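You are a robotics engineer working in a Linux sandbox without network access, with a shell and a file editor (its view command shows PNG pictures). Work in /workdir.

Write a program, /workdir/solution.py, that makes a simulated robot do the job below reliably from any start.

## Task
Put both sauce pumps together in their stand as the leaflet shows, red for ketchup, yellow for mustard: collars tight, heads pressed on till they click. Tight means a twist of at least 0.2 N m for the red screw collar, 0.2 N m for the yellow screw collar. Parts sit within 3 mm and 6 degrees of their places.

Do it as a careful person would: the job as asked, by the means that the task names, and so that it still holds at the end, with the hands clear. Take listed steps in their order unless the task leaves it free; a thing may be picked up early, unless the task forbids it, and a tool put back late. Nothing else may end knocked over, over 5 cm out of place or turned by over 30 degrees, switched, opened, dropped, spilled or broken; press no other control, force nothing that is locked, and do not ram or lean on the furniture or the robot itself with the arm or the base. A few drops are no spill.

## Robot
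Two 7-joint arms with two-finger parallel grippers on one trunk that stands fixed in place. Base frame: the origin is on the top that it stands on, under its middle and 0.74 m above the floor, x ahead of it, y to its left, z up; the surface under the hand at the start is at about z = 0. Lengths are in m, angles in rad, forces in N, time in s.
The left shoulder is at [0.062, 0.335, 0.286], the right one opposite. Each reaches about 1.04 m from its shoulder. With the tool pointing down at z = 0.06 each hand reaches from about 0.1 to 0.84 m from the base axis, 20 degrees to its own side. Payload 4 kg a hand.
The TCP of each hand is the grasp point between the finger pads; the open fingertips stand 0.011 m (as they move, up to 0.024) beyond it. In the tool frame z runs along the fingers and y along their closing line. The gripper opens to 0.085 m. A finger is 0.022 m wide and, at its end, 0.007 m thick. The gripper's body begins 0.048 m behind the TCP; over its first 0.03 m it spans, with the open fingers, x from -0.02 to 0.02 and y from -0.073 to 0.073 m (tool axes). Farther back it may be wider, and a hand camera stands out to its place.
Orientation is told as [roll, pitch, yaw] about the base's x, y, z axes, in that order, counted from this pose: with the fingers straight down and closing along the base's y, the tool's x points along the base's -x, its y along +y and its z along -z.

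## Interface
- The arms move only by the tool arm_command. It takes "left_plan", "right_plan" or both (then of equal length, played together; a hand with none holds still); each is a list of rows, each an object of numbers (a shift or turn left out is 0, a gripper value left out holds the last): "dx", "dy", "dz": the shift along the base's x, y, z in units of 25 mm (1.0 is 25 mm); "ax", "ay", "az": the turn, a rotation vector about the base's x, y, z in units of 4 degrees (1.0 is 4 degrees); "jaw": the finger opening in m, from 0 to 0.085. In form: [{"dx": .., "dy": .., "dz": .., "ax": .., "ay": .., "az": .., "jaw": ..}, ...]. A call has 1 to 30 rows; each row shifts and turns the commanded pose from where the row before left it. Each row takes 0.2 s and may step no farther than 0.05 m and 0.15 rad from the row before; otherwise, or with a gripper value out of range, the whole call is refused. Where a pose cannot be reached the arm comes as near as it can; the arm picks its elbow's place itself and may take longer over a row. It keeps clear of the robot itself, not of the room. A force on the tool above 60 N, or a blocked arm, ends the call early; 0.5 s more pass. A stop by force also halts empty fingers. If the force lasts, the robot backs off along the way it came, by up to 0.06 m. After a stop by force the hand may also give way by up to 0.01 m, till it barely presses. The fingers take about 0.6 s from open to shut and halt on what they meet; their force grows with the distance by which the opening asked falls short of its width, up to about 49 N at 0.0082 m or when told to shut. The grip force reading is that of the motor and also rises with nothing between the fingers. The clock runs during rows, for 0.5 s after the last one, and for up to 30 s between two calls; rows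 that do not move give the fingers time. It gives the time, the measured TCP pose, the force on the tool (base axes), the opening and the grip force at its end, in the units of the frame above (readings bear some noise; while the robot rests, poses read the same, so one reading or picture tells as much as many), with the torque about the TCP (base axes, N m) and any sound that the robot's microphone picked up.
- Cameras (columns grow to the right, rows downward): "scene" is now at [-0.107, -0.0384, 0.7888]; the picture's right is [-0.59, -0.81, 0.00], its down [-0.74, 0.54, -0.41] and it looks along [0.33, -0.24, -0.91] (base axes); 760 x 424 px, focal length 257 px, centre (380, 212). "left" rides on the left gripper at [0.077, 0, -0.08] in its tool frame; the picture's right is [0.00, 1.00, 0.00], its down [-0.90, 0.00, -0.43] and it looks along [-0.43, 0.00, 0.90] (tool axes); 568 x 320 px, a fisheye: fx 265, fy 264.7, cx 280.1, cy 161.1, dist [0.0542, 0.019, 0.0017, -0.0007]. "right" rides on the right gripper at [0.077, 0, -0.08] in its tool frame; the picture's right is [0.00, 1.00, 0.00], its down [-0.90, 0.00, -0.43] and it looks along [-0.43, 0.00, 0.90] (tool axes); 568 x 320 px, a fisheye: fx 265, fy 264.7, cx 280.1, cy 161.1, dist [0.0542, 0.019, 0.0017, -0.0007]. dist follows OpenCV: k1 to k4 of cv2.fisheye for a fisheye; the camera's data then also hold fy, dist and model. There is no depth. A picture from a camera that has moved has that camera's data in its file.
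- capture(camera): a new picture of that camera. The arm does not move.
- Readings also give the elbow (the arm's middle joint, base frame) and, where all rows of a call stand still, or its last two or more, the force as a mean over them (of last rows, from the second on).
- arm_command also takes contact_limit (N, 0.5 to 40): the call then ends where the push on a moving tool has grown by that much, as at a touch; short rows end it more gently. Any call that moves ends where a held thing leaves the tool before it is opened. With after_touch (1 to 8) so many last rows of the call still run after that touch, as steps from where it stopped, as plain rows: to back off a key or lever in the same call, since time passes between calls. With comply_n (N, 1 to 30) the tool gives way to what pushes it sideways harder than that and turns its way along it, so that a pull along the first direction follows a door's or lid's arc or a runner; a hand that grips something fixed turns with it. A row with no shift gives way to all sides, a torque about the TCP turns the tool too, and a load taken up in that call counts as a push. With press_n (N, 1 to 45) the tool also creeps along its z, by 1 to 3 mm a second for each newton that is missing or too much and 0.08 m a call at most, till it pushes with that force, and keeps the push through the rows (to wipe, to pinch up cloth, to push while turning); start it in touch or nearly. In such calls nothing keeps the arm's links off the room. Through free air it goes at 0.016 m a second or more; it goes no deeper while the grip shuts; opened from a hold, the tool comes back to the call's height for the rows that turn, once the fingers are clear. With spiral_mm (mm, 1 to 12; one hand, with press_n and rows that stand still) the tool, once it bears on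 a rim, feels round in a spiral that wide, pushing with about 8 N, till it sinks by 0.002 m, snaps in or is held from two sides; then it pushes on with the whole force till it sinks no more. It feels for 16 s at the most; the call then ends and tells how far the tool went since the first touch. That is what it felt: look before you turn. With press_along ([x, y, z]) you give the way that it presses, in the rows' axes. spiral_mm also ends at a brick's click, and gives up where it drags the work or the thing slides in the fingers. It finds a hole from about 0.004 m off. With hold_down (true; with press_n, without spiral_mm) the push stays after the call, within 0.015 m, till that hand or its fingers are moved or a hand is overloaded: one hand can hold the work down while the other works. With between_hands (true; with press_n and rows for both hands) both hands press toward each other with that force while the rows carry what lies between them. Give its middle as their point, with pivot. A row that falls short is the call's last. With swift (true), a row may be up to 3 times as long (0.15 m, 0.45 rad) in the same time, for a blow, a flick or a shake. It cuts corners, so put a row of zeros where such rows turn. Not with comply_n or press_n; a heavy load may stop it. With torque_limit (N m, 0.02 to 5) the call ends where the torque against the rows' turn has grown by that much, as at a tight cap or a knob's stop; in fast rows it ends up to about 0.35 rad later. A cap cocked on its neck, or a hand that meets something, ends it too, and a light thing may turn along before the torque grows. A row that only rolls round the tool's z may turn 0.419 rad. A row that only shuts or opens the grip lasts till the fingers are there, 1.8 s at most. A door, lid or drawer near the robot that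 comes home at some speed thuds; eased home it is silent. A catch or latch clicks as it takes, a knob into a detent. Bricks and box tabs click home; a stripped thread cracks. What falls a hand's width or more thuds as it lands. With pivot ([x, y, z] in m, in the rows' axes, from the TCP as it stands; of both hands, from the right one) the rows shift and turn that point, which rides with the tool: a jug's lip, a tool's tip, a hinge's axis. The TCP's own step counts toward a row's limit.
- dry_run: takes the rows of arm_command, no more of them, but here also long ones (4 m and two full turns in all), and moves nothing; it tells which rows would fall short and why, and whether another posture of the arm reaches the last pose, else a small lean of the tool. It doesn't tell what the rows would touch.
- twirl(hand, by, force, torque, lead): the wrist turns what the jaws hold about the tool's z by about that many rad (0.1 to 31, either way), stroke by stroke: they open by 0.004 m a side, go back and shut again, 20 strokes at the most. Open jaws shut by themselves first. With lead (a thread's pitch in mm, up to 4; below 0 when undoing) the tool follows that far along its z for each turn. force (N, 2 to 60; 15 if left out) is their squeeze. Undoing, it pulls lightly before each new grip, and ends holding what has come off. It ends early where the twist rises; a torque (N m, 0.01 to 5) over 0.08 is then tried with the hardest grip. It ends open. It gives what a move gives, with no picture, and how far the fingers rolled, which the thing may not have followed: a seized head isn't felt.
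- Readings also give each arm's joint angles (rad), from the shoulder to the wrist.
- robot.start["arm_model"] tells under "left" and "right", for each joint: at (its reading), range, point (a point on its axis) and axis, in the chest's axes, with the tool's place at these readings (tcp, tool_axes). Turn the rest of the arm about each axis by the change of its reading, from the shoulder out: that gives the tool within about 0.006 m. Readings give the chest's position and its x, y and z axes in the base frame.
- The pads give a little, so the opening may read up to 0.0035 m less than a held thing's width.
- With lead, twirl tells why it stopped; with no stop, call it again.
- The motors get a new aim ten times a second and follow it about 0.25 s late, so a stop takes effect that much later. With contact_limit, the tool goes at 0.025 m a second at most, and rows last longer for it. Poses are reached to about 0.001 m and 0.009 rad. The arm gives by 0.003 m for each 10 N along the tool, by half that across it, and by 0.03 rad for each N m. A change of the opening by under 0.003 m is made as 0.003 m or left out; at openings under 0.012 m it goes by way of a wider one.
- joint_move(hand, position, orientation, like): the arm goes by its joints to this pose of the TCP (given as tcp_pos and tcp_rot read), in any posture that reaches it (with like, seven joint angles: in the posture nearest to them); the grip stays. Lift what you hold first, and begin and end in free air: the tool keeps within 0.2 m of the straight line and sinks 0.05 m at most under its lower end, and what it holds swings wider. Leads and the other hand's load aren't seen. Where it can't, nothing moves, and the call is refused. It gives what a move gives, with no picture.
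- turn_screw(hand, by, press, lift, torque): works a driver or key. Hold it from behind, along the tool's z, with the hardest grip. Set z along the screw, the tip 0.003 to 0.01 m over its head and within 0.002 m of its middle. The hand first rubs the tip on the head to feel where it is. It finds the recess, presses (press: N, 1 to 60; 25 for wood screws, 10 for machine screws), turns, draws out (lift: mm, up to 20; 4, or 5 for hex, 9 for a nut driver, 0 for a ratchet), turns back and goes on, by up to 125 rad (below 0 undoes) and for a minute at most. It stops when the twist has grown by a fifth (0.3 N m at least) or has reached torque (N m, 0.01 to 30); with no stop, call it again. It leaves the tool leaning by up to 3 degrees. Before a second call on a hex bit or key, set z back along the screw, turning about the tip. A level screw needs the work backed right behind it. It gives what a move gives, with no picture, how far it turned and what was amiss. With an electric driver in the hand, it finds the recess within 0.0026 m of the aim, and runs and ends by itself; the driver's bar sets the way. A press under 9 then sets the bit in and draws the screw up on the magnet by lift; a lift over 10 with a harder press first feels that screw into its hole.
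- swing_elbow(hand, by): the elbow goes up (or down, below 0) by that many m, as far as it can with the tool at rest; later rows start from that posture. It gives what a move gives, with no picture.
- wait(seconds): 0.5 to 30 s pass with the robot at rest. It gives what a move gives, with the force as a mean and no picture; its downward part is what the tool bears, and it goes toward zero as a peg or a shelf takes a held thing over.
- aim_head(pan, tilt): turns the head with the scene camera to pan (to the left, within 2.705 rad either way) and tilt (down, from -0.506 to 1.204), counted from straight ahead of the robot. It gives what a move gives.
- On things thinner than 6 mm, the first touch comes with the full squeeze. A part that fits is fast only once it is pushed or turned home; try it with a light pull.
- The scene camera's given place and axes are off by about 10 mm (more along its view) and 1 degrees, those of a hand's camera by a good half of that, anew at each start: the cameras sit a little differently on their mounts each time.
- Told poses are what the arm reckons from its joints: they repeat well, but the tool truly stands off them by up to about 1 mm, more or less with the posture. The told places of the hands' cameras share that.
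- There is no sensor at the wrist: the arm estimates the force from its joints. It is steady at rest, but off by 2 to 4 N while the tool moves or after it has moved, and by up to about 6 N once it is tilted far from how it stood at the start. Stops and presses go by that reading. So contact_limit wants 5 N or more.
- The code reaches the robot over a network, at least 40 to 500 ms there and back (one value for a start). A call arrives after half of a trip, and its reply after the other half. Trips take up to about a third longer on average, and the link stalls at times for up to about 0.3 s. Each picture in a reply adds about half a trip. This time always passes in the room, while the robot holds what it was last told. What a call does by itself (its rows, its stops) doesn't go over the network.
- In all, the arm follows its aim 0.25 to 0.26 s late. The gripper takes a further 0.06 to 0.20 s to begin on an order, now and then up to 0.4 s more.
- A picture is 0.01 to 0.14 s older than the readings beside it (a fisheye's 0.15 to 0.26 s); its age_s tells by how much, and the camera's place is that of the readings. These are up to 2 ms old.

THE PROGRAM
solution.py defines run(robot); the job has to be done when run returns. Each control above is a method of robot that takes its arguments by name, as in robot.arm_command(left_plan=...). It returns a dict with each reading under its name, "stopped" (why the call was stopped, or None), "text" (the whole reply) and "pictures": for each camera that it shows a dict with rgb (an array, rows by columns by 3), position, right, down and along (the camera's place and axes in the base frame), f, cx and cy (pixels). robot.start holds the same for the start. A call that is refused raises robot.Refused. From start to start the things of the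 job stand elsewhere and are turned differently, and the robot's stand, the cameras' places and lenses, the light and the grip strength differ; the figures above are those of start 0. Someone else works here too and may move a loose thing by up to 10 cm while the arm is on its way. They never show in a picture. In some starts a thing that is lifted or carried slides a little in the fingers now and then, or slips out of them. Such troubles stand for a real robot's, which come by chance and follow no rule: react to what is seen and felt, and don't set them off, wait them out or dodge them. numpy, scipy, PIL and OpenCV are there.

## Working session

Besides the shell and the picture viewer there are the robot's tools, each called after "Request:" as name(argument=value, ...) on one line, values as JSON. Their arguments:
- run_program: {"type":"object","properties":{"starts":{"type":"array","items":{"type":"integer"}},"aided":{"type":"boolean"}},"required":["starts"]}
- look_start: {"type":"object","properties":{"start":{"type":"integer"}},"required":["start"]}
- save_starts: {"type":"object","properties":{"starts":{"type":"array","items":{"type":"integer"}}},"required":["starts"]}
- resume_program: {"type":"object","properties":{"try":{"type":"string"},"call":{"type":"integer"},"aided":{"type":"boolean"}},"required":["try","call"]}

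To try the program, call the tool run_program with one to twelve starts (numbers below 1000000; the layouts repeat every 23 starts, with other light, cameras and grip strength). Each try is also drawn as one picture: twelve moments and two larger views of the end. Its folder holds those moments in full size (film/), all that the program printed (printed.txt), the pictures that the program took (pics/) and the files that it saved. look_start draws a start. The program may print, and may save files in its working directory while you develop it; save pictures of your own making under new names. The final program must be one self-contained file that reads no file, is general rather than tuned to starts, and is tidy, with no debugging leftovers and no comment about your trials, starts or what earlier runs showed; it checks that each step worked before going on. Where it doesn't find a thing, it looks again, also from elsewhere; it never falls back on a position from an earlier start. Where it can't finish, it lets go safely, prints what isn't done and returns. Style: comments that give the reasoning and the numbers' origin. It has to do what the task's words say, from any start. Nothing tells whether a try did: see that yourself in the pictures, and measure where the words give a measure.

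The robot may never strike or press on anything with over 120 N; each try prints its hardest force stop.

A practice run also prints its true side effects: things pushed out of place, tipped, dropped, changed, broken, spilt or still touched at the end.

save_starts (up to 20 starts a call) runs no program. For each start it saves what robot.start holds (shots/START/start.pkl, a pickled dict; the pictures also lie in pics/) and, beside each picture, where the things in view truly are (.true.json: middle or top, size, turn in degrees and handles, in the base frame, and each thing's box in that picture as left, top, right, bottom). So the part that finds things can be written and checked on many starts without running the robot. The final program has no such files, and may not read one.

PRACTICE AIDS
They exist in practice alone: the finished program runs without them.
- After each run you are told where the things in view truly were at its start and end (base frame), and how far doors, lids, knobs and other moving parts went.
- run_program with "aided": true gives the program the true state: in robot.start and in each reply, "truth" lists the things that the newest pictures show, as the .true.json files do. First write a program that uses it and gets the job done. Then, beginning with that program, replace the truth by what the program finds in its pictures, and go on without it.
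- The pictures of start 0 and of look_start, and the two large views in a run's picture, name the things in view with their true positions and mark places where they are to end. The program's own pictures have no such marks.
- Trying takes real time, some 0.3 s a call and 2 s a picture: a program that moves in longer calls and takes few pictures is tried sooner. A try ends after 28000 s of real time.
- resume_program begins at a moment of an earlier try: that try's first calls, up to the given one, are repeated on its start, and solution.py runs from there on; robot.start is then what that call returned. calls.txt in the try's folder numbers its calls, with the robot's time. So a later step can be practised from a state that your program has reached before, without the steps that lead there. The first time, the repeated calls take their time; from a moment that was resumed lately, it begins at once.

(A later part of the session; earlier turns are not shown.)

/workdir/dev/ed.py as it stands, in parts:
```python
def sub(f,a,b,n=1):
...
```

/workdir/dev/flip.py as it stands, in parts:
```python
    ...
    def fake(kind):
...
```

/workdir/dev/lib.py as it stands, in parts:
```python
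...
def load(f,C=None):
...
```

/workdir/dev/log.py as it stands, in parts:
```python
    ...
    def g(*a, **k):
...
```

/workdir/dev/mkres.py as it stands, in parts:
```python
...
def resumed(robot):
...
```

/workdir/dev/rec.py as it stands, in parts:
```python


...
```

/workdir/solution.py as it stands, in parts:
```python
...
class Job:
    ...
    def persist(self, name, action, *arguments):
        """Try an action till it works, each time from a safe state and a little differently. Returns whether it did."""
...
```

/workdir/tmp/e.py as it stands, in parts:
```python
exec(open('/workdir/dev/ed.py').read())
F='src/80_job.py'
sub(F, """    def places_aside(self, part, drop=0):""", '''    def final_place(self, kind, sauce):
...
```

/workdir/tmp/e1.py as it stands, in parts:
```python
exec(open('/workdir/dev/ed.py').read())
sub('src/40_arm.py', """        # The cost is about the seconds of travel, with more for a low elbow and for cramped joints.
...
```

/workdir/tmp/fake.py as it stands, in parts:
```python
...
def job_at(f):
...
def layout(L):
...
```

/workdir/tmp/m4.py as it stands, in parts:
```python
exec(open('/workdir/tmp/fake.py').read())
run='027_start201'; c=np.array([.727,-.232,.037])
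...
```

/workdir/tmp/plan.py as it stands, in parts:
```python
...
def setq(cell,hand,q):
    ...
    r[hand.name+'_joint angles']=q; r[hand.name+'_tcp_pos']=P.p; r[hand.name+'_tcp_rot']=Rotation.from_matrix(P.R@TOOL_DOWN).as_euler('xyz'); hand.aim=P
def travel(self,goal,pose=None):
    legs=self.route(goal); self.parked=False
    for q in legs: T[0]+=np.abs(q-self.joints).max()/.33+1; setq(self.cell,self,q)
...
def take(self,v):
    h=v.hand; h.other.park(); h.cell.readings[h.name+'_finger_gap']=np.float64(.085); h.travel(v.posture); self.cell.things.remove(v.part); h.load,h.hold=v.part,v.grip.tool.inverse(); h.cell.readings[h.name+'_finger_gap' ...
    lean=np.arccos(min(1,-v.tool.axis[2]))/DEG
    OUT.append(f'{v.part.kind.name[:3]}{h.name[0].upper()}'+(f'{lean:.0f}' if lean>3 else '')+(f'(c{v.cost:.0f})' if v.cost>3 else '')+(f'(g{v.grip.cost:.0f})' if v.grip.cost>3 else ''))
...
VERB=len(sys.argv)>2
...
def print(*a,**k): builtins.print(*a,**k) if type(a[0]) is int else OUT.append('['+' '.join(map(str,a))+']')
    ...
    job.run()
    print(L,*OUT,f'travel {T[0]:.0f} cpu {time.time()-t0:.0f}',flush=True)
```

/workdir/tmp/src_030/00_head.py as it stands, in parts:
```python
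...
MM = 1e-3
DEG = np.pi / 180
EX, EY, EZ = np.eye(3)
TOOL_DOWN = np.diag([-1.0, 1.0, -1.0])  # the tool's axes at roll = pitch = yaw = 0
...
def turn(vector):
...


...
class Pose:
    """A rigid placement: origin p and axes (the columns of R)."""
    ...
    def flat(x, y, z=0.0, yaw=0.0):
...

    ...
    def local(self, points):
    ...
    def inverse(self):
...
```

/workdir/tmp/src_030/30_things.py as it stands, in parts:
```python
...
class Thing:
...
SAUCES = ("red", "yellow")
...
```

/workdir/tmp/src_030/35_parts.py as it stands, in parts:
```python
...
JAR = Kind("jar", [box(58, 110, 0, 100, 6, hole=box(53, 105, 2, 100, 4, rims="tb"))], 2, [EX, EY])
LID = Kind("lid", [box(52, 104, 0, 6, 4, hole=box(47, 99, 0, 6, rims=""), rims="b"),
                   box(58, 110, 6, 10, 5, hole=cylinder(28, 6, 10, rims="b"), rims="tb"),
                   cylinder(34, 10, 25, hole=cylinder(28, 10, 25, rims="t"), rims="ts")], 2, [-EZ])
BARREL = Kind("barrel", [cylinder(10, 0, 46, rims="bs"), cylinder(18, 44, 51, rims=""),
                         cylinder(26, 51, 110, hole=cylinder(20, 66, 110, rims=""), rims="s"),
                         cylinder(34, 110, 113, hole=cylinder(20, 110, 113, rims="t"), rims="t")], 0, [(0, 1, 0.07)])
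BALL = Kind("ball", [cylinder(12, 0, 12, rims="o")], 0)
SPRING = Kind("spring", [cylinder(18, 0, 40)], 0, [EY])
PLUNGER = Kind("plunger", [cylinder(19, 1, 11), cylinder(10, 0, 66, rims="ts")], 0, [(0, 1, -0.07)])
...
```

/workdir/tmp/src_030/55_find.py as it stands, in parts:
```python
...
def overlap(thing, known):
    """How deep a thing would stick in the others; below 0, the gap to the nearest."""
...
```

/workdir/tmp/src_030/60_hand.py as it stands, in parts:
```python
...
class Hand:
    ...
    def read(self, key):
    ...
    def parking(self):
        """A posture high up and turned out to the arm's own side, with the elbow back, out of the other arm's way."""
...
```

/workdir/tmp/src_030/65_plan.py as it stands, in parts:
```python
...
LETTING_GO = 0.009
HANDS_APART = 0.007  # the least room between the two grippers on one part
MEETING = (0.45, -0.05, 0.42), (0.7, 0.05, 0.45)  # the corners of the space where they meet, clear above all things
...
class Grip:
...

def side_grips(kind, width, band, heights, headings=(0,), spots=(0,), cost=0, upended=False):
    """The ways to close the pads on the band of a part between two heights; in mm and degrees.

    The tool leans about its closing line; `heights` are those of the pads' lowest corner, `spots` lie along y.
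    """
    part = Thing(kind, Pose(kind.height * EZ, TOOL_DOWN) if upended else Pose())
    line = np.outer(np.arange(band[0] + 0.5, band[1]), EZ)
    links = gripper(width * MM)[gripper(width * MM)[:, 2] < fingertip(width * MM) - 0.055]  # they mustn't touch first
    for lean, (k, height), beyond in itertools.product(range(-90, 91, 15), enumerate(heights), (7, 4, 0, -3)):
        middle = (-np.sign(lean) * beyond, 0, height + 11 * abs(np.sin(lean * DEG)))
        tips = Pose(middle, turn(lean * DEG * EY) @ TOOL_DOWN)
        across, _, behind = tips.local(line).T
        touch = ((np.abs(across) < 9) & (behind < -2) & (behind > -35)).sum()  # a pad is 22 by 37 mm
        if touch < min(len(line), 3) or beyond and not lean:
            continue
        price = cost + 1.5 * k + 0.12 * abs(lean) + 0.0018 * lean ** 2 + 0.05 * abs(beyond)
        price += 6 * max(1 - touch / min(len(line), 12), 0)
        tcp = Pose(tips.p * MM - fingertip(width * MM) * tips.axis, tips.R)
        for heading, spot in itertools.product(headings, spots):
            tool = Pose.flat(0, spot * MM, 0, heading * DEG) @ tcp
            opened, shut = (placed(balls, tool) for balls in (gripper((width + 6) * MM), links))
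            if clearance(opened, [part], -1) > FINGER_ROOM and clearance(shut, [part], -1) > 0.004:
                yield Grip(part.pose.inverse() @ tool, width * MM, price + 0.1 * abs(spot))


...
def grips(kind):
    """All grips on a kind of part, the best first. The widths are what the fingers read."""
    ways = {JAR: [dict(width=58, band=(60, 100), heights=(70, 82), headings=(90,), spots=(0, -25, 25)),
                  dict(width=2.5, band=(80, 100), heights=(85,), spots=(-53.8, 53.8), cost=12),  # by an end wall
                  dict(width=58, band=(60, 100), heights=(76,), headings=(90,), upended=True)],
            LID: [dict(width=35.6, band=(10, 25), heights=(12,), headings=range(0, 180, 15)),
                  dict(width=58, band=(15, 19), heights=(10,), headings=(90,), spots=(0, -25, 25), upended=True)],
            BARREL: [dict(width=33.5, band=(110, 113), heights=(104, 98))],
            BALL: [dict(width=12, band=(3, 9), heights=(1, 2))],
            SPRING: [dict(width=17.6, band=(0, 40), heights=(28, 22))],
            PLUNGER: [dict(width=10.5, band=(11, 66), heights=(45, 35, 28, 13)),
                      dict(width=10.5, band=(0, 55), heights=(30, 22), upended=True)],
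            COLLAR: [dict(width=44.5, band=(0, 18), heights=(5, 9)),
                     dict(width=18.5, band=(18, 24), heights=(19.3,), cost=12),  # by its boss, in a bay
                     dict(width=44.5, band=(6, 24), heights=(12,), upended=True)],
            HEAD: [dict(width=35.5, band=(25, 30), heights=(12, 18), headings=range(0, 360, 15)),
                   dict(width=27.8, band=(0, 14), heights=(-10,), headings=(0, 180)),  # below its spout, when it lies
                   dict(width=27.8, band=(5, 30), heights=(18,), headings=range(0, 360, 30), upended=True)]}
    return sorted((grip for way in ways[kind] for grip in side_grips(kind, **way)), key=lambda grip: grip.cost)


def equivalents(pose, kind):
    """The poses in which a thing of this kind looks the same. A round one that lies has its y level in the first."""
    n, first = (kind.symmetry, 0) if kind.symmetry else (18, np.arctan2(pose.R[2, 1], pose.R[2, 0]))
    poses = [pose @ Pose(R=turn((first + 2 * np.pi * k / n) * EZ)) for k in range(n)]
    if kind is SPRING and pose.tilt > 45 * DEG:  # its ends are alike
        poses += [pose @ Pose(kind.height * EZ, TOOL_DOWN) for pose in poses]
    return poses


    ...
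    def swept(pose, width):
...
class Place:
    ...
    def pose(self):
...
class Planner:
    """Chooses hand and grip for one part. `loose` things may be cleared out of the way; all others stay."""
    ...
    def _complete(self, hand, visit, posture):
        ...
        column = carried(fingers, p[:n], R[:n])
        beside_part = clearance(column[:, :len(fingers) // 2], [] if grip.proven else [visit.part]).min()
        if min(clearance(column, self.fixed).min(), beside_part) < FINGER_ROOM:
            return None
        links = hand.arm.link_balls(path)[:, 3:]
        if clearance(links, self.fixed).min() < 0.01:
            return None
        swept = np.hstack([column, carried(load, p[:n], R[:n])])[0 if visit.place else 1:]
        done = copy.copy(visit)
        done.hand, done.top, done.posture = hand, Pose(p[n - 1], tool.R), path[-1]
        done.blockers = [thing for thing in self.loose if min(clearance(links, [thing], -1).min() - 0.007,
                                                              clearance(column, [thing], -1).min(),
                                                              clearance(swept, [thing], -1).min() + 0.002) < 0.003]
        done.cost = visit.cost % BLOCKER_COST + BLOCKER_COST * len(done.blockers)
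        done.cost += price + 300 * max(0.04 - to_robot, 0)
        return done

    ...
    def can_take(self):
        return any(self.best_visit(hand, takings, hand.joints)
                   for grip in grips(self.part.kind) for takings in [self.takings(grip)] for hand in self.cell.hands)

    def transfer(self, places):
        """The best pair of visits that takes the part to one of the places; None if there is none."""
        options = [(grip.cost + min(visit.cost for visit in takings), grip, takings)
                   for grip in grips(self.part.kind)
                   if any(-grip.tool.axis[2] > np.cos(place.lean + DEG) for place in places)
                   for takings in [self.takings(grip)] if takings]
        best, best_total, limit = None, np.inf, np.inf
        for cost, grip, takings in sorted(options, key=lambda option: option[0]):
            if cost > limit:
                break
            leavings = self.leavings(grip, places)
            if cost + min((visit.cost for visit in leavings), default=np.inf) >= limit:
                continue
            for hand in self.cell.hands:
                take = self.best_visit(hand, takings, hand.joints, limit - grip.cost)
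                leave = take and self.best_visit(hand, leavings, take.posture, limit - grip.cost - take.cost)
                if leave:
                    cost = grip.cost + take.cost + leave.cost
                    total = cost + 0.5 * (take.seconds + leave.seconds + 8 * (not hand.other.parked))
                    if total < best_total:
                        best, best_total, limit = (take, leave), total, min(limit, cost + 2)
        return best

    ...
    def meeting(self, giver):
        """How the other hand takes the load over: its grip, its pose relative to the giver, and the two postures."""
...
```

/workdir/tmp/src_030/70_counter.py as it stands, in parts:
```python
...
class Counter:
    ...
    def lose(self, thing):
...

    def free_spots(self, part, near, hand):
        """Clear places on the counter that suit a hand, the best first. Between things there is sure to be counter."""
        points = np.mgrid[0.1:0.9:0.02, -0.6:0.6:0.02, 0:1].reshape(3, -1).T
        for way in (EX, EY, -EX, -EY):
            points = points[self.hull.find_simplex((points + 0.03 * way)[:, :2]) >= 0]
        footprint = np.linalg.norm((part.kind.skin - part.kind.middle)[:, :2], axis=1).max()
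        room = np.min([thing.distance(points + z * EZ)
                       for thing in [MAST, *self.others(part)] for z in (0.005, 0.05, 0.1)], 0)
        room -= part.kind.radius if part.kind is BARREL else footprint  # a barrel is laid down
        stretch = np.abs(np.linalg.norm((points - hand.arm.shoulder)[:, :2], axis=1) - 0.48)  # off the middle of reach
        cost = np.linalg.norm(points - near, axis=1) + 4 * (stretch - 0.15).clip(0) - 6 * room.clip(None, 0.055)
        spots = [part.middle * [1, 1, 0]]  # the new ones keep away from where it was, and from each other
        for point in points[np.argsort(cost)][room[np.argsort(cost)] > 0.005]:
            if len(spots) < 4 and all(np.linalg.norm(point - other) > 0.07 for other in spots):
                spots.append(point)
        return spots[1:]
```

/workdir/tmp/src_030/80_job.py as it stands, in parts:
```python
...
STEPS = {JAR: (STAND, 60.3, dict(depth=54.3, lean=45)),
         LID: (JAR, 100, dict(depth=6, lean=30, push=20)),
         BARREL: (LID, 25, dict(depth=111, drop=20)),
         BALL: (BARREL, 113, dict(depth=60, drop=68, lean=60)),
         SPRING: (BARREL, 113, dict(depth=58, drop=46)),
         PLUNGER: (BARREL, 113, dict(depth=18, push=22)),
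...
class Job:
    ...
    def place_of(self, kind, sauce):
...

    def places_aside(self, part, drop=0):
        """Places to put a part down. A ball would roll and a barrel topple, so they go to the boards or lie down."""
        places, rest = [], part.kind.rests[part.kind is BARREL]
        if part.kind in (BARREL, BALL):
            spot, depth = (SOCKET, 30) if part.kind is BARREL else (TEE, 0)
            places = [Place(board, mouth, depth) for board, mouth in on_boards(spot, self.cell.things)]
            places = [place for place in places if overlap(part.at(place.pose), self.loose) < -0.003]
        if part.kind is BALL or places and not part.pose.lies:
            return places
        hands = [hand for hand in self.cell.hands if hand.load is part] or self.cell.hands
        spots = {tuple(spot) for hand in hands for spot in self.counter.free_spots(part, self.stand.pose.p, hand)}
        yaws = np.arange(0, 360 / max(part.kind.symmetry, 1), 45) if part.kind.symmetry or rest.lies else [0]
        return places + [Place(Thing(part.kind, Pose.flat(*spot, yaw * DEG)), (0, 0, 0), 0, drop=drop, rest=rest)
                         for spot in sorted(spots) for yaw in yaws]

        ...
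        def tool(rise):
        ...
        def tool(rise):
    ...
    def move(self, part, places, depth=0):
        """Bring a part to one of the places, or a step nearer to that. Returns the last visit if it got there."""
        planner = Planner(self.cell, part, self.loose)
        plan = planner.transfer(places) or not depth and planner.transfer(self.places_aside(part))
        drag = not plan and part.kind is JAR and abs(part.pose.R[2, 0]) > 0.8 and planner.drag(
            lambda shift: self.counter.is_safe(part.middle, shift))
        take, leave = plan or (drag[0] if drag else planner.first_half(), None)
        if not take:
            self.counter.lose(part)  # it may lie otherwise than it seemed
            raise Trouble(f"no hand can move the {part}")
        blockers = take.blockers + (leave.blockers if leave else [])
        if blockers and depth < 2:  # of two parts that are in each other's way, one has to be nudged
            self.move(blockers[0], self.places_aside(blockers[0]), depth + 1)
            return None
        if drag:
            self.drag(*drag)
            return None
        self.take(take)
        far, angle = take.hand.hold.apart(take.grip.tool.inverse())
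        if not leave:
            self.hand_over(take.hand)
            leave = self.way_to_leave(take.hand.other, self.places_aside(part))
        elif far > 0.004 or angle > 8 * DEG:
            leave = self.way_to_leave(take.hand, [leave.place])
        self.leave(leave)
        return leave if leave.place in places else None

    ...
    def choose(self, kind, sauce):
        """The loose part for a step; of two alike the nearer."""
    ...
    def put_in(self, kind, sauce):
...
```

```bash
cd /workdir && sed -n 196,234p runs/030_start230/log.txt | cut -c1-200; echo ...; sed -n 260,280p runs/030_start230/log.txt | cut -c1-200; python3 - <<'E'
import pickle, numpy as np, cv2
ims=[]
for n in (151,152,153,154,155,162):
    d=pickle.load(open(f'runs/030_start230/v{n:03d}.pkl','rb')); im=np.ascontiguousarray(d['pic']['rgb'][...,::-1])
    cv2.putText(im,f"v{n} t={d['last']['t']:.0f}",(5,20),0,0.6,(0,0,255),2); ims.append(im)
cv2.imwrite('tmp/a.png',np.vstack([np.hstack(ims[i:i+3]) for i in (0,3)]))
E
```

```text
1175s #643 v133  take red collar right [419 -121 15] lean 9 cost 2 grip 1 open 64
1184s #647 v134   review red collar True 0.83/90 moved [-0.3 -0.3 -0.9] 
1188s #650 v135   review red collar True 0.76/142 moved [-0.3 -0.2 -0.1] 
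1195s #654 v136   review red collar True 0.75/148 moved [-0.3 -0.2 0.2] 
1203s #660 v137   load 0.72/124 moved [0.0 0.1 0.1] [-0.3 -0.2 0.0] 
1203s #660 v137  taken, gap [44.8]
1203s #660 v137  leave red collar at red plunger [498 -150 119] lean 0 drop 0
1211s #665 v138   load 0.71/123 moved [-0.2 0.2 -0.0] [-0.0 -0.0 0.0] 
1211s #665 v138   host red plunger 0.33/15 moved [0.4 -0.4 -0.0] -0.2 
1214s #668 v139   load 0.74/123 moved [0.1 -0.1 -0.0] [-0.0 -0.1 0.0] 
1214s #668 v139   host red plunger 0.07/5 moved [0.1 -0.3 -0.1] -0.3 
1221s #672 v139     arm_command {'contact_limit': 7} STOP  changed by as much as was asked HEARD None [-0.6 0.0 3.6]
1226s #673 v139     arm_command {'press_n': 10, 'press_along': [0, 0, -1], 'spiral_mm': 4.0} STOP stopped in row 3 (right hand): it sank and bears again, or is held from two sides HEARD None [-0.2 -0.
1226s #673 v139    push 10 spiral_mm F[-0.6 0.0 3.6] M[-0.08 -0.02 -0.02] moved [-0.2 -0.5 -39.9] F [-0.2 -0.6 2.8]
1226s #673 v139   lower True from [0.3 -0.7 42.5][-0.2 0.3 0.1] M[-0.02 -0.03 -0.04] to [0.3 0.2 -1.4] F [-0.2 -0.6 2.8]
1239s #682 v141   inspect red collar [0.5 0.5 0.5][0.6 -0.2 -120.3] 
1239s #682 v141  over_pump red collar
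1243s #685 v142   host red collar 0.66/123 moved [-0.1 -0.1 0.0] -0.8 
1247s #688 v143   host red collar 0.54/127 moved [0.1 0.0 0.0] -0.8 
1253s #692 v144   host red collar 0.68/134 moved [-0.0 0.2 0.1] -0.6 
1324s #694 v144     twirl {'hand': 'right', 'by': 20, 'lead': 3, 'torque': 0.35} STOP ist rose to the torque asked for HEARD None [2.1 0.7 1.2]
1336s #702 v146   inspect red collar [-0.1 -0.2 -0.3][-0.8 0.2 -0.0] 
1338s #703 v146 ===== yellow collar cpu 178
1338s #703 v146  take yellow collar right [555 -47 12] lean 0 cost 0 grip 1 open 64
1346s #706 v147   review yellow collar True 0.84/90 moved [-0.2 -0.3 -0.0] 
1350s #709 v148   review yellow collar True 0.83/148 moved [0.4 -0.0 -0.0] 
1355s #713 v149   review yellow collar True 0.84/155 moved [-0.0 -0.0 -0.0] 
1364s #719 v150   load 0.61/123 moved [-0.4 0.3 0.1] [-0.2 0.2 0.0] 
1364s #719 v150  taken, gap [44.8]
1364s #719 v150  leave yellow collar at yellow plunger [603 -149 119] lean 0 drop 0
1370s #724 v151   load 0.73/126 moved [-0.1 -0.1 0.1] [-0.2 0.3 0.0] 
1370s #724 v151   host yellow plunger 0.55/14 moved [0.9 -0.2 -0.2] -0.2 
1374s #727 v152   load 0.77/124 moved [-0.1 0.2 0.1] [-0.2 0.2 0.0] 
1374s #727 v152   host yellow plunger 0.00/5 moved [0.4 0.0 -0.3] -0.1 
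1378s #729 v152     arm_command {'contact_limit': 7} STOP  changed by as much as was asked HEARD None [-0.5 1.0 1.5]
1396s #730 v152    push 10 spiral_mm F[-0.5 1.0 1.5] M[-0.20 -0.09 -0.10] moved [-0.4 1.3 0.1] F [1.4 -1.0 9.1]
1396s #730 v152   lower False from [-0.3 0.3 42.8][0.1 -0.1 0.1] M[-0.28 -0.04 -0.23] to [0.2 1.7 42.0] F [1.4 -1.0 9.1]
1398s #733 v153   load 0.75/126 moved [-0.1 -0.1 0.0] [-0.1 -0.0 0.0] 
1398s #733 v153   host yellow plunger 0.00/1 moved [0.4 0.1 -0.3] -0.0 
...
1523s #788 v161   load 0.73/120 moved [0.1 0.1 0.2] [-0.2 -0.1 0.0] 
1523s #788 v161  taken, gap [44.8]
1523s #788 v161  leave yellow collar at yellow plunger [603 -149 119] lean 0 drop 0
1530s #793 v162   load 0.62/124 moved [0.0 0.3 0.2] [-0.1 0.5 0.0] 
1530s #793 v162   host yellow plunger 0.67/16 moved [0.4 -0.2 -0.3] -0.3 
1534s #796 v163   load 0.71/126 moved [-0.5 -0.2 0.0] [0.1 0.2 -0.0] 
1534s #796 v163   host yellow plunger 0.00/3 moved [0.1 -0.1 -0.2] -0.2 
1541s #800 v163     arm_command {'contact_limit': 7} STOP  changed by as much as was asked HEARD None [0.2 0.6 2.3]
1546s #801 v163     arm_command {'press_n': 10, 'press_along': [0, 0, -1], 'spiral_mm': 4.0} STOP stopped in row 3 (right hand): it sank and bears again, or is held from two sides HEARD None [0.4 -1.0
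1546s #801 v163    push 10 spiral_mm F[0.2 0.6 2.3] M[-0.11 -0.06 0.03] moved [-1.2 -0.2 -40.7] F [0.4 -1.0 3.8]
1546s #801 v163   lower True from [-0.1 -0.5 42.8][0.3 -0.1 -0.2] M[-0.26 0.14 0.00] to [-0.8 -0.7 0.0] F [0.4 -1.0 3.8]
1558s #810 v165   inspect yellow collar [0.5 -0.2 -0.1][0.5 -0.3 -0.2] 
1558s #810 v165  over_pump yellow collar
1563s #813 v166   host yellow collar 0.67/122 moved [-0.0 -0.2 -0.5] -0.1 
1567s #816 v167   host yellow collar 0.69/132 moved [-0.1 -0.1 -0.3] -0.1 
1572s #820 v168   host yellow collar 0.78/135 moved [-0.1 0.2 -0.1] -0.1 
1635s #824 v168     twirl {'hand': 'right', 'by': 20, 'lead': 3, 'torque': 0.35} STOP ist rose to the torque asked for HEARD None [0.0 1.6 0.1]
1647s #832 v170   inspect yellow collar [0.2 0.7 0.1][-0.1 -0.9 0.0] 
1647s #832 v170 ===== red head cpu 186
1647s #832 v170  take red head right [362 -287 15] lean 0 cost 0 grip 0 open 56
1658s #835 v171   review red head True 0.95/70 moved [-0.5 -0.4 0.0] 
```

View /workdir/tmp/a.png

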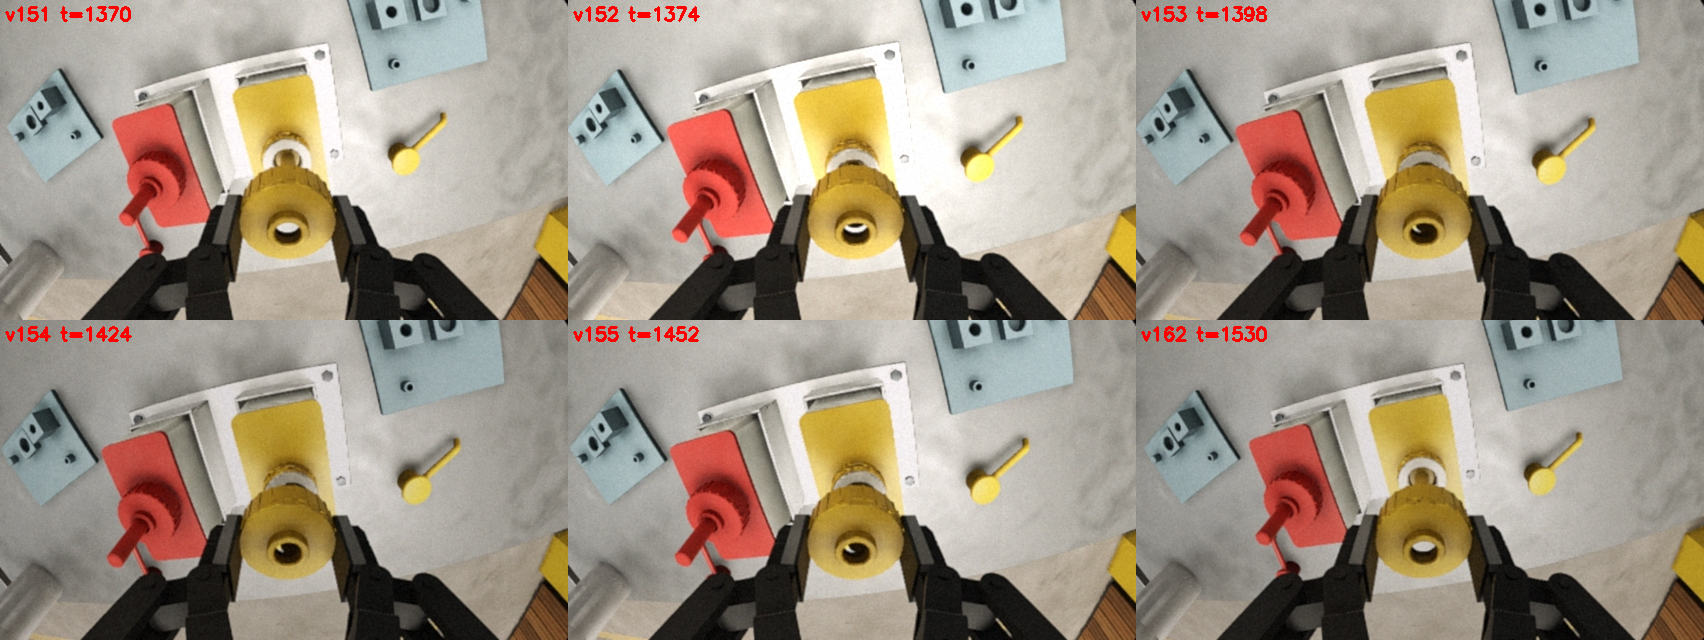

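```bash
cd /workdir && for f in runs/02[378]_*/log.txt runs/030_*/log.txt; do awk -v f=$f '/=====/{s=$5" "$6} /lower False|tip_in False/{c[s]++} END{for(k in c) print f, k, c[k]}' $f; done; echo; cat runs/02[78]_*/printed.txt runs/030_*/printed.txt | grep -v "pump: done" | sed 's/red //g; s/yellow //g' | cut -c1-90 | sort | uniq -c | sort -rn
```

```text
runs/023_start163/log.txt red collar 1
runs/023_start165/log.txt red lid 1
runs/027_start199/log.txt yellow spring 1
runs/030_start226/log.txt yellow collar 3
runs/030_start230/log.txt yellow collar 4

     32 spring: no hand can move the spring
      5 spring: the spring is not where it was
      5 jar: the jar lies otherwise than it seemed from afar
      4 jar: the jar slipped out of the fingers
      4 jar: the jar is not where it was
      4 collar: the collar is not where it was
      3 lid: the lid slipped out of the fingers
      3 lid: the lid is not where it was
      2 spring: the spring slipped out of the fingers
      2 pump: not done: spring, plunger, collar, head
      2 plunger: the plunger slipped out of the fingers
      2 lid: the lid lies otherwise than it seemed from afar
      2 head: the head is not where it was
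      2 head: joint_move was refused: it found no way there; nothing moved
      2 barrel: the barrel lies otherwise than it seemed from afar
      2 barrel: the barrel is not where it was
      1 pump: not done: jar, lid, barrel, ball, spring, plunger, collar, head
      1 plunger: joint_move was refused: it found no way there; nothing moved
      1 lid: the barrel is not where it was
      1 jar: the spring is not where it was
      1 jar: the head lies otherwise than it seemed from afar
      1 jar: the fingers met something on their way to the jar
      1 jar: no hand can move the spring
      1 jar: joint_move was refused: it found no way there; nothing moved
      1 collar: the collar does not go into its place
      1 barrel: the spring is not where it was
      1 barrel: the spring and the barrel is not where it was
      1 barrel: the barrel slipped out of the fingers
```

```bash
cd /workdir && grep -n -A26 "leave yellow collar at yellow plunger" runs/030_start226/log.txt | cut -c1-190 | head -34; echo; grep -h "spiral_mm F" runs/02[78]_*/log.txt runs/030_*/log.txt | awk '{print}' | sed 's/.*push/push/' | grep "push 10" | sed 's/.*moved//' | cut -c1-24 | tr '\n' ' '; echo; grep -h "leave .* collar at .* plunger" runs/02[78]_*/log.txt runs/030_*/log.txt | wc -l
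```

```text
216:1089s #650 v140  leave yellow collar at yellow plunger [458 -35 119] lean 0 drop 0
217-1095s #655 v141   load 0.73/130 moved [0.2 0.2 -0.1] [-0.1 -0.7 0.0] 
218-1095s #655 v141   host yellow plunger 0.28/16 moved [-0.2 1.1 0.0] -0.2 
219-1098s #658 v142   load 0.78/128 moved [0.0 0.1 -0.1] [-0.2 -0.4 -0.0] 
220-1098s #658 v142   host yellow plunger 0.00/0 moved [-0.4 0.5 0.2] -0.1 
221-1102s #660 v142     arm_command {'contact_limit': 7} STOP  changed by as much as was asked HEARD None [-0.7 0.9 -0.7]
222-1120s #661 v142    push 10 spiral_mm F[-0.7 0.9 -0.7] M[-0.13 -0.28 0.22] moved [0.3 0.3 -0.6] F [-1.4 1.3 6.1]
223-1120s #661 v142   lower False from [0.1 0.2 42.3][0.0 -0.0 0.1] M[-0.08 0.01 0.06] to [0.8 0.7 41.0] F [-1.4 1.3 6.1]
224-1122s #664 v143   load 0.78/130 moved [-0.5 0.1 -0.0] [-0.1 1.2 -0.1] 
225-1122s #664 v143   host yellow plunger 0.23/1 moved [-0.8 0.5 0.2] -0.1 
226-1127s #668 v143     arm_command {'contact_limit': 7} STOP  changed by as much as was asked HEARD None [-1.0 -0.1 2.3]
227-1145s #669 v143    push 10 spiral_mm F[-1.0 -0.1 2.3] M[-0.03 -0.23 0.19] moved [4.4 -4.0 -0.1] F [0.4 3.5 6.1]
228-1146s #670 v143   lower False from [-0.0 -0.4 41.0][-0.2 -0.2 0.1] M[-0.04 -0.26 0.17] to [1.2 -2.3 41.0] F [0.6 1.4 7.3]
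229-1148s #673 v144   load 0.81/129 moved [-0.1 0.1 -0.0] [0.0 0.7 -0.1] 
230-1148s #673 v144   host yellow plunger 0.50/1 moved [-0.8 0.1 0.3] -0.1 
231-1154s #677 v144     arm_command {'contact_limit': 7} STOP  changed by as much as was asked HEARD None [-0.2 0.6 -0.7]
232-1171s #678 v144    push 10 spiral_mm F[-0.2 0.6 -0.7] M[0.02 -0.24 0.12] moved [-3.3 -4.7 0.4] F [1.9 -0.4 7.1]
233-1173s #679 v144   lower False from [0.0 -0.4 41.0][-0.3 0.4 -0.3] M[-0.02 -0.27 0.18] to [-2.0 -1.7 41.2] F [-1.2 -0.7 9.0]
234-1175s #682 v145   load 0.76/128 moved [-0.0 -0.0 0.0] [0.0 0.4 -0.0] 
235-1175s #682 v145   host yellow plunger 0.43/1 moved [-0.5 0.3 0.2] -0.1 
236-1180s #686 v145     arm_command {'contact_limit': 7} STOP  changed by as much as was asked HEARD None [-1.7 1.2 0.0]
237-1188s #687 v145     arm_command {'press_n': 10, 'press_along': [0, 0, -1], 'spiral_mm': 8.5} STOP stopped in row 3 (right hand): it sank and bears again, or is held from two sides HEARD 
238-1188s #687 v145    push 10 spiral_mm F[-1.7 1.2 0.0] M[-0.16 -0.40 0.04] moved [1.7 1.7 -41.8] F [-0.7 -0.5 0.8]
239-1189s #688 v145   lower True from [-0.2 0.1 41.1][0.0 0.2 0.3] M[-0.09 -0.38 0.11] to [0.6 1.0 -1.1] F [-0.3 1.1 -0.2]
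240-1200s #697 v147   inspect yellow collar [1.1 -1.3 -0.8][-0.5 -0.8 100.5] 
241-1200s #697 v147  over_pump yellow collar
242-1205s #700 v148   host yellow collar 0.55/121 moved [-0.2 0.9 0.4] -0.2 

 [0.0 -0.3 -39.8] F [-0.  [4.0 -1.5 -40.2] F [-0.  [-0.8 5.1 -6.9] F [0.1   [0.1 2.1 -8.6] F [-1.8   [-1.0 -2.5 -17.3] F [-4  [-1.0 1.6 -52.9] F [2.1  [-4.9 4.4 -5.5] F [3.2   [-1.2 -2.4 -41.2] F [0.  [-0.2 0.2 -40.5] F [-1.  [1.7 -2.2 -42.4] F [-0.  [-1.2 0.5 -41.2] F [-1.  [0.4 -0.9 -44.5] F [1.5  [-1.2 0.5 -40.6] F [-1.  [1.4 -2.4 -40.5] F [0.0  [-2.4 -1.4 -4.1] F [3.9  [-2.4 -1.1 -40.2] F [4.  [1.9 1.5 -40.0] F [-0.7  [-0.1 0.2 -53.0] F [3.7  [0.5 0.7 -14.8] F [1.8   [-1.1 0.6 -5.0] F [0.7   [-1.3 3.4 -44.0] F [-2.  [-0.6 4.4 -39.9] F [-2.  [-2.0 4.5 -39.9] F [1.1  [0.3 0.3 -0.6] F [-1.4   [4.4 -4.0 -0.1] F [0.4   [-3.3 -4.7 0.4] F [1.9   [1.7 1.7 -41.8] F [-0.7  [-4.8 5.0 -4.1] F [6.4   [-0.2 -0.5 -39.9] F [-0  [-0.4 1.3 0.1] F [1.4 -  [-5.6 2.1 0.8] F [0.0 -  [-5.6 1.0 0.6] F [1.2 -  [-5.5 1.8 0.7] F [2.7 -  [-1.2 -0.2 -40.7] F [0. 
70
```

```bash
cd /workdir && cat > tmp/e2.py <<'E'
exec(open('/workdir/dev/ed.py').read())
P='src/65_plan.py'; J='src/80_job.py'
sub(P, '''cost=0, upended=False):
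    """The ways to close the pads on the band of a part between two heights; in mm and degrees.
''', '''cost=0, pose=Pose()):
    """The ways to close the pads on a part in this pose, on the band between two heights; in mm and degrees.
''')
sub(P, "    part = Thing(kind, Pose(kind.height * EZ, TOOL_DOWN) if upended else Pose())\n", "    part = Thing(kind, pose)\n")
sub(P, '''    ways = {JAR:''', '''    upended = Pose(kind.height * EZ, TOOL_DOWN)
    ways = {JAR:''')
sub(P, "upended=True", "pose=upended", 0)
sub(P, '''def equivalents(pose, kind):''', '''def end_grips(kind):
    """Grips on the two ends of a spring or a plunger that lies too near something for a finger to fit beside it."""
    lying = Pose((0, -kind.height / 2, 0.009), turn(-90 * DEG * EX))
    return list(side_grips(kind, kind.height / MM, band=(5, 13), heights=(2, 6), cost=12, pose=lying))


def equivalents(pose, kind):''')
sub(P, '''    def transfer(self, places):
''', '''    def transfer(self, places, more_grips=()):
''')
sub(P, '''                   for grip in grips(self.part.kind)
                   if any(''', '''                   for grip in (*grips(self.part.kind), *more_grips)
                   if any(''')
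sub(P, '''        done = copy.copy(visit)
''', '''        if visit.place and visit.place.depth:
            swept[rises[:n] > visit.place.depth - 0.005, len(fingers):, 3] += TIPPING
        done = copy.copy(visit)
''')
sub(P, '''HANDS_APART =''', '''TIPPING = 0.012  # how far a part swings out as it is tipped into a mouth: 3 mm, and 6 degrees over a barrel's height
HANDS_APART =''')
sub(J, '''    def places_aside(self, part, drop=0):''', '''    def places_aside(self, part, drop=0, lying=False):''')
sub(J, "part.kind.rests[part.kind is BARREL]", "part.kind.rests[lying or part.kind is BARREL]")
sub(J, '''        if not take:
            self.counter.lose(part)  # it may''', '''        if not take and part.kind in (SPRING, PLUNGER) and part.pose.lies:  # first it has to get into the open
            take, leave = planner.transfer(self.places_aside(part, lying=True), end_grips(part.kind)) or (None, None)
        if not take:
            self.counter.lose(part)  # it may''')
sub('src/70_counter.py', '''    def free_spots(self, part, near, hand):''', '''    def free_spots(self, part, near, hand, lying=False):''')
sub('src/70_counter.py', '''        room -= part.kind.radius if part.kind is BARREL else footprint  # a barrel is laid down
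''', '''        room -= part.kind.radius if lying else footprint
''')
E
python3 tmp/e2.py; grep -n "free_spots" src/*.py; sed -n '/def places_aside/,/# ---- taking/p' src/80_job.py
```

```text
src/70_counter.py:213:    def free_spots(self, part, near, hand, lying=False):
src/80_job.py:79:        spots = {tuple(spot) for hand in hands for spot in self.counter.free_spots(part, self.stand.pose.p, hand)}
src/80_job.py:569:                 for spot in self.counter.free_spots(hand.load, self.stand.pose.p, hand) for yaw in range(0, 360, 45)]
    def places_aside(self, part, drop=0, lying=False):
        """Places to put a part down. A ball would roll and a barrel topple, so they go to the boards or lie down."""
        places, rest = [], part.kind.rests[lying or part.kind is BARREL]
        if part.kind in (BARREL, BALL):
            spot, depth = (SOCKET, 30) if part.kind is BARREL else (TEE, 0)
            places = [Place(board, mouth, depth) for board, mouth in on_boards(spot, self.cell.things)]
            places = [place for place in places if overlap(part.at(place.pose), self.loose) < -0.003]
        if part.kind is BALL or places and not part.pose.lies:
            return places
        hands = [hand for hand in self.cell.hands if hand.load is part] or self.cell.hands
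        spots = {tuple(spot) for hand in hands for spot in self.counter.free_spots(part, self.stand.pose.p, hand)}
        yaws = np.arange(0, 360 / max(part.kind.symmetry, 1), 45) if part.kind.symmetry or rest.lies else [0]
        return places + [Place(Thing(part.kind, Pose.flat(*spot, yaw * DEG)), (0, 0, 0), 0, drop=drop, rest=rest)
                         for spot in sorted(spots) for yaw in yaws]

    # ---- taking a part
```

```bash
cd /workdir && cp tmp/src_030/70_counter.py src/70_counter.py && dev/build.sh dev && python3 dev/lint.py; cat > tmp/lie.py <<'E'
# random lying springs / plungers / barrels near the stand with the pumps in: how does move() cope?
exec(open('/workdir/tmp/fake.py').read())
import warnings; warnings.simplefilter('ignore')
src=open('/workdir/tmp/plan.py').read()
exec(src[src.index('def travel'):src.index('VERB=')]); VERB=False
def ho(self,g):
    t=g.other; grip,off,q,w=Planner(self.cell,g.load,self.loose).meeting(g); g.travel(q); setq(self.cell,t,w); t.parked=False
    t.load,t.hold=g.load,grip.tool.inverse(); g.load=None; self.cell.readings[t.name+'_finger_gap']=np.float64(grip.width); setq(self.cell,g,g.parking()); g.parked=True; OUT[-1]+='~HO'
Job.hand_over=ho
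def build(job,upto):
    for kind in STEPS:
        if kind is upto: break
        for s in SAUCES:
            p=job.choose(kind,s); p.pose=job.place_of(kind,s).pose; job.pumps[s][kind]=p
for n in eval(sys.argv[1]):
    rng=np.random.default_rng(n); L=n%23; job=layout(L); OUT=[]; T=[0]
    job.counter.search_nearby=lambda:None
    kind=[SPRING,PLUNGER][n%2]; build(job,kind)
    for t in job.loose:
        if overlap(t,job.built)>-.002: job.cell.things.remove(t) if t.kind is not kind else setattr(t,'pose',Pose((0.2,0,0)))
    part=job.choose(kind,'red'); others=[t for t in job.cell.things if t is not part]
    while True:
        part.pose=job.stand.pose@Pose.flat(*rng.uniform(-1,1,2)*(.17,.12),0,rng.uniform(0,6.3) if n%4<2 else rng.integers(4)*np.pi/2)@kind.rests[1]
        if -.008<overlap(part,[job.stand])<0 and overlap(part,others)<0: break
    at=job.stand.pose.local(part.middle)*1000; t0=time.time()
    try: job.put_in(kind,'red'); res='OK'
    except Trouble as e: res='FAIL '+str(e)
    print(n,L,kind.name,np.round(at[:2]),res,*OUT,f'cpu {time.time()-t0:.0f}',flush=True)
E
cat > tmp/l221.py <<'E'
import sys; sys.argv=['x','[]']
exec(open('/workdir/tmp/lie.py').read())
job,v=job_at('/workdir/runs/030_start221/v100.pkl'); OUT=[];T=[0]
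print([f'{t} {np.round(t.middle*1000)}' for t in job.cell.things if t.kind is SPRING])
job,v=job_at('/workdir/runs/030_start221/v095.pkl')
for s in SAUCES:
    for k in (JAR,LID,BARREL,BALL):
        P=job.place_of(k,s).pose; job.pumps[s][k]=min((t for t in job.cell.things if t.kind is k),key=lambda t:np.linalg.norm(t.pose.p-P.p))
job.counter.search_nearby=lambda:None
t0=time.time(); job.put_in(SPRING,'red'); print(OUT,time.time()-t0, len(end_grips(SPRING)), len(end_grips(PLUNGER)))
E
python3 tmp/l221.py
```

```text
2728 solution.py
['spring [ 498. -224.   20.]']
['sprL5(c11)(g17)>aside>15', 'sprL15(g21)>75'] 9.86828899383545 50 50
```

```bash
cd /workdir && (OMP_NUM_THREADS=1 OPENBLAS_NUM_THREADS=1 timeout 560 python3 tmp/lie.py "range(0,20)" > tmp/o1 2>&1 &  OMP_NUM_THREADS=1 OPENBLAS_NUM_THREADS=1 timeout 560 python3 tmp/lie.py "range(20,40)" > tmp/o2 2>&1; wait); cat tmp/o1 tmp/o2 | cut -c1-200; grep -n "===== red spring" runs/030_start221/log.txt | head -2; sed -n 428,440p runs/030_start221/calls.txt; cat dev/mkres.py
```

```text
0 0 spring [-134.   31.] OK sprR15(c3)(g21)>75 cpu 4
1 1 plunger [-149.   34.] OK pluR4(g27)>90 cpu 1
2 2 spring [-101.   92.] OK sprR15(g21)>75 cpu 3
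3 3 plunger [155. -52.] OK pluL34(c3)(g17)>60 cpu 2
4 4 spring [15. 97.] OK sprL15(g21)>75 cpu 2
5 5 plunger [ -31. -109.] OK pluL34(c3)(g17)>60 cpu 2
6 6 spring [134. -33.] OK sprR45(c6)(g13)>45 cpu 2
7 7 plunger [-97. -82.] OK pluR4(g19)>aside>4 pluR34(c3)(g18)>60 cpu 7
8 8 spring [98. 89.] OK sprL45(c9)(g13)>45 cpu 2
9 9 plunger [ 19. 102.] OK pluL11(g19)~HO>aside pluR cpu 8
10 10 spring [105.  82.] OK sprL15(c4)(g21)>75 cpu 2
11 11 plunger [-87.  83.] FAIL no hand can move the red plunger cpu 6
12 12 spring [ 58. -92.] OK sprR45(c6)(g13)>45 cpu 2
13 13 plunger [ 18. 103.] OK pluR4(g27)>90 cpu 2
14 14 spring [135. -85.] OK sprR15(g21)>75 cpu 3
15 15 plunger [ 12. 107.] OK pluL4(g27)>90 cpu 2
16 16 spring [ 58. -85.] OK sprR30(c10)(g19)>60 cpu 2
17 17 plunger [ 73. 105.] OK pluL4(g27)>90 cpu 1
18 18 spring [ -8. -91.] OK sprL45(c6)(g13)>45 cpu 2
19 19 plunger [-150.  -45.] FAIL no hand can move the red plunger cpu 5
20 20 spring [ 93. -78.] OK heaL15>aside>15 sprL25(c6)(g15)>aside>25 sprR60(c10)(g9)>30 cpu 27
21 21 plunger [-127.  -20.] FAIL no hand can move the red plunger cpu 4
22 22 spring [-30.  84.] OK sprL5(g17)>aside>15 sprR45(c6)(g13)>45 cpu 8
23 0 plunger [119. 105.] OK pluR4(c4)(g26)>90 cpu 2
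24 1 spring [-137.   52.] OK sprR15(g21)>75 cpu 2
25 2 plunger [ -73. -103.] OK pluR4(g26)>90 cpu 1
26 3 spring [124. -34.] OK sprR5(g15)>aside>25 sprR15(g21)>75 cpu 7
27 4 plunger [-60. 103.] OK pluL4(g27)>90 cpu 2
28 5 spring [124.  86.] OK sprL15(c5)(g21)>75 cpu 3
29 6 plunger [151.  -4.] OK pluR34(c7)(g17)>60 cpu 2
30 7 spring [ 2. 92.] OK sprL15(g21)>75 cpu 2
31 8 plunger [  92. -105.] OK pluL34(c3)(g17)>60 cpu 2
32 9 spring [132. -64.] OK sprL45(c6)(g13)>45 cpu 1
33 10 plunger [70. 82.] OK pluL25(c6)(g19)>aside>25 pluR49(c13)(g13)>45 cpu 8
34 11 spring [140.  43.] OK sprL(c4)(g27)>90 cpu 2
35 12 plunger [106. -81.] OK pluL34(c6)(g18)>60 cpu 1
36 13 spring [ 17. -98.] OK pluR>aside sprR60(c11)(g9)>30 cpu 6
37 14 plunger [-87. -89.] OK pluR49(c13)(g18)>aside>45 pluR cpu 5
38 15 spring [-96.  80.] OK sprR25(c6)(g15)>aside>5 sprR15(g21)>75 cpu 10
39 16 plunger [120. -53.] OK pluR45(c10)(g19)>aside>25 pluR34(c3)(g17)>60 cpu 8
130:819s #435 v95 ===== red spring cpu 142
132:822s #436 v95 ===== red spring cpu 144
428 807.2 s arm_command
429 808.6 s arm_command
430 809.8 s arm_command
431 811.5 s arm_command
432 814.7 s joint_move
433 816.2 s wait
434 816.6 s capture
435 818.6 s arm_command
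436 822.4 s arm_command
437 825.0 s joint_move
438 826.5 s wait
439 826.9 s capture
440 832.6 s joint_move
# python dev/mkres.py RUN/vNNN.pkl BODY.py -> solution.py that resumes with that picture's knowledge (dev only)
import sys
exec(open('/workdir/dev/lib.py').read())
f=sys.argv[1]; v=load('/workdir/runs/'+f); run=f.split('/')[0]; n=int(f.split('/v')[1][:3])
mounts={}
for k in range(n+1):
    d=pickle.load(open(f'/workdir/runs/{run}/v{k:03d}.pkl','rb')); mounts[d['camera']]=([np.array(x).tolist() for x in d['mount']],np.array(d['gains']).tolist())
T=things_of(v)
for t in T:
    if t.kind is BOARDS[0]:
        vs=[load(f'/workdir/runs/{run}/v{k:03d}.pkl') for k in range(16,n+1,2)]
        if support(Thing(BOARDS[1],t.pose,'blue'),vs)[0]>support(t,vs)[0]: t.kind=BOARDS[1]
state=dict(arm_model=start_of(int(run.split('start')[1]))['arm_model'],mounts=mounts,things=[(t.kind.name,t.kind is BOARDS[1],t.colour,t.pose.p.tolist(),t.pose.R.tolist()) for t in T])
src=''.join(open(f).read() for f in sorted(glob.glob('/workdir/src/*.py'))+['/workdir/dev/rec.py','/workdir/dev/log.py'])
src+=f'''

STATE={state!r}
def resumed(robot):
    robot.start.setdefault('arm_model',STATE['arm_model'])
    job=Job(robot); K={{k.name:k for k in (*STEPS,STAND,LEAFLET)}}
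    job.cell.things=[Thing(K.get(n) or BOARDS[b],Pose(p,R),c) for n,b,c,p,R in STATE['things']]
    for h in job.cell.hands: h.camera.mount=Pose(*STATE['mounts'][h.name][0]); h.camera.gains=np.array(STATE['mounts'][h.name][1])
    job.counter.hull=Delaunay(np.vstack([t.skin[:,:2] for t in job.cell.things])); job.cell.floor=TRAVEL_HEIGHT
    for t in job.cell.things:
        m=[x for x in job.counter.lost if str(x)==str(t)]
        if m: job.counter.lost.remove(m[0])
    job.stand=[t for t in job.cell.things if t.kind is STAND][0]
    job.cell.call('wait',seconds=0.5)
    return job
'''+open(sys.argv[2]).read()
open('/workdir/solution.py','w').write(src)
```

```bash
cd /workdir && cat > tmp/body221.py <<'E'
def run(robot):
    job=resumed(robot)
    for s in SAUCES:
        for k in (JAR,LID,BARREL,BALL):
            P=job.place_of(k,s).pose; job.pumps[s][k]=min((t for t in job.cell.things if t.kind is k),key=lambda t:np.linalg.norm(t.pose.p-P.p))
    print(job.persist('red spring',job.step,SPRING,'red'))
E
python3 dev/mkres.py 030_start221/v095.pkl tmp/body221.py && python3 -m py_compile solution.py
```

```text
(no output)
```

Request:
resume_program(try="030_start221", call=435, aided=true)

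```text
start 221: the program ran to its end; ended at 1010 s after 97 calls; force stops 0; side effects: none; picture: runs/031_start221/film.png
truly, at the start (base frame, m): sauce jar middle [0.667, -0.245, 0.05], turned 145.0 degrees; red jar lid middle [0.777, -0.153, 0.013], turned -63.0 degrees; pump barrel middle [0.336, -0.147, 0.057], turned 40.0 degrees; valve ball middle [0.539, -0.095, 0.027], turned 144.0 degrees; pump spring middle [0.498, -0.224, 0.02], turned -156.0 degrees; red plunger middle [0.438, -0.325, 0.033], turned 73.0 degrees; sauce jar middle [0.359, 0.237, 0.05], turned 156.0 degrees; yellow jar lid middle [0.219, 0.359, 0.013], turned 147.0 degrees; pump barrel middle [0.429, 0.011, 0.063], turned 115.0 degrees; valve ball middle [0.258, 0.14, 0.027], turned 148.0 degrees; pump spring middle [0.491, 0.094, 0.02], turned -95.0 degrees; yellow plunger middle [0.407, 0.329, 0.033], turned -79.0 degrees; red screw collar middle [0.872, -0.266, 0.012], turned 164.0 degrees; red pump head middle [0.666, -0.061, 0.015], turned -9.0 degrees; yellow screw collar middle [0.274, -0.03, 0.012], turned -94.0 degrees; yellow pump head middle [0.428, 0.157, 0.015], turned -19.0 degrees
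truly, at the end (base frame, m): sauce jar middle [0.389, 0.036, 0.056], turned 135.0 degrees; red jar lid middle [0.461, -0.036, 0.112], turned -45.0 degrees; pump barrel middle [0.389, 0.036, 0.071], turned 50.0 degrees; valve ball middle [0.461, -0.037, 0.073], turned 145.0 degrees; pump spring middle [0.498, -0.224, 0.02], turned -156.0 degrees; red plunger middle [0.438, -0.325, 0.033], turned 73.0 degrees; sauce jar middle [0.461, -0.036, 0.056], turned 135.0 degrees; yellow jar lid middle [0.389, 0.036, 0.112], turned 135.0 degrees; pump barrel middle [0.461, -0.037, 0.071], turned -171.0 degrees; pump spring middle [0.46, -0.036, 0.089], turned -153.0 degrees; yellow plunger middle [0.407, 0.329, 0.033], turned -79.0 degrees; red screw collar middle [0.872, -0.266, 0.012], turned 164.0 degrees; red pump head middle [0.666, -0.061, 0.015], turned -9.0 degrees; yellow screw collar middle [0.274, -0.03, 0.012], turned -94.0 degrees; yellow pump head middle [0.428, 0.157, 0.015], turned -19.0 degrees; drying board middle [0.562, -0.149, 0.02], turned 144.0 degrees
red spring: the spring is not where it was
True
```

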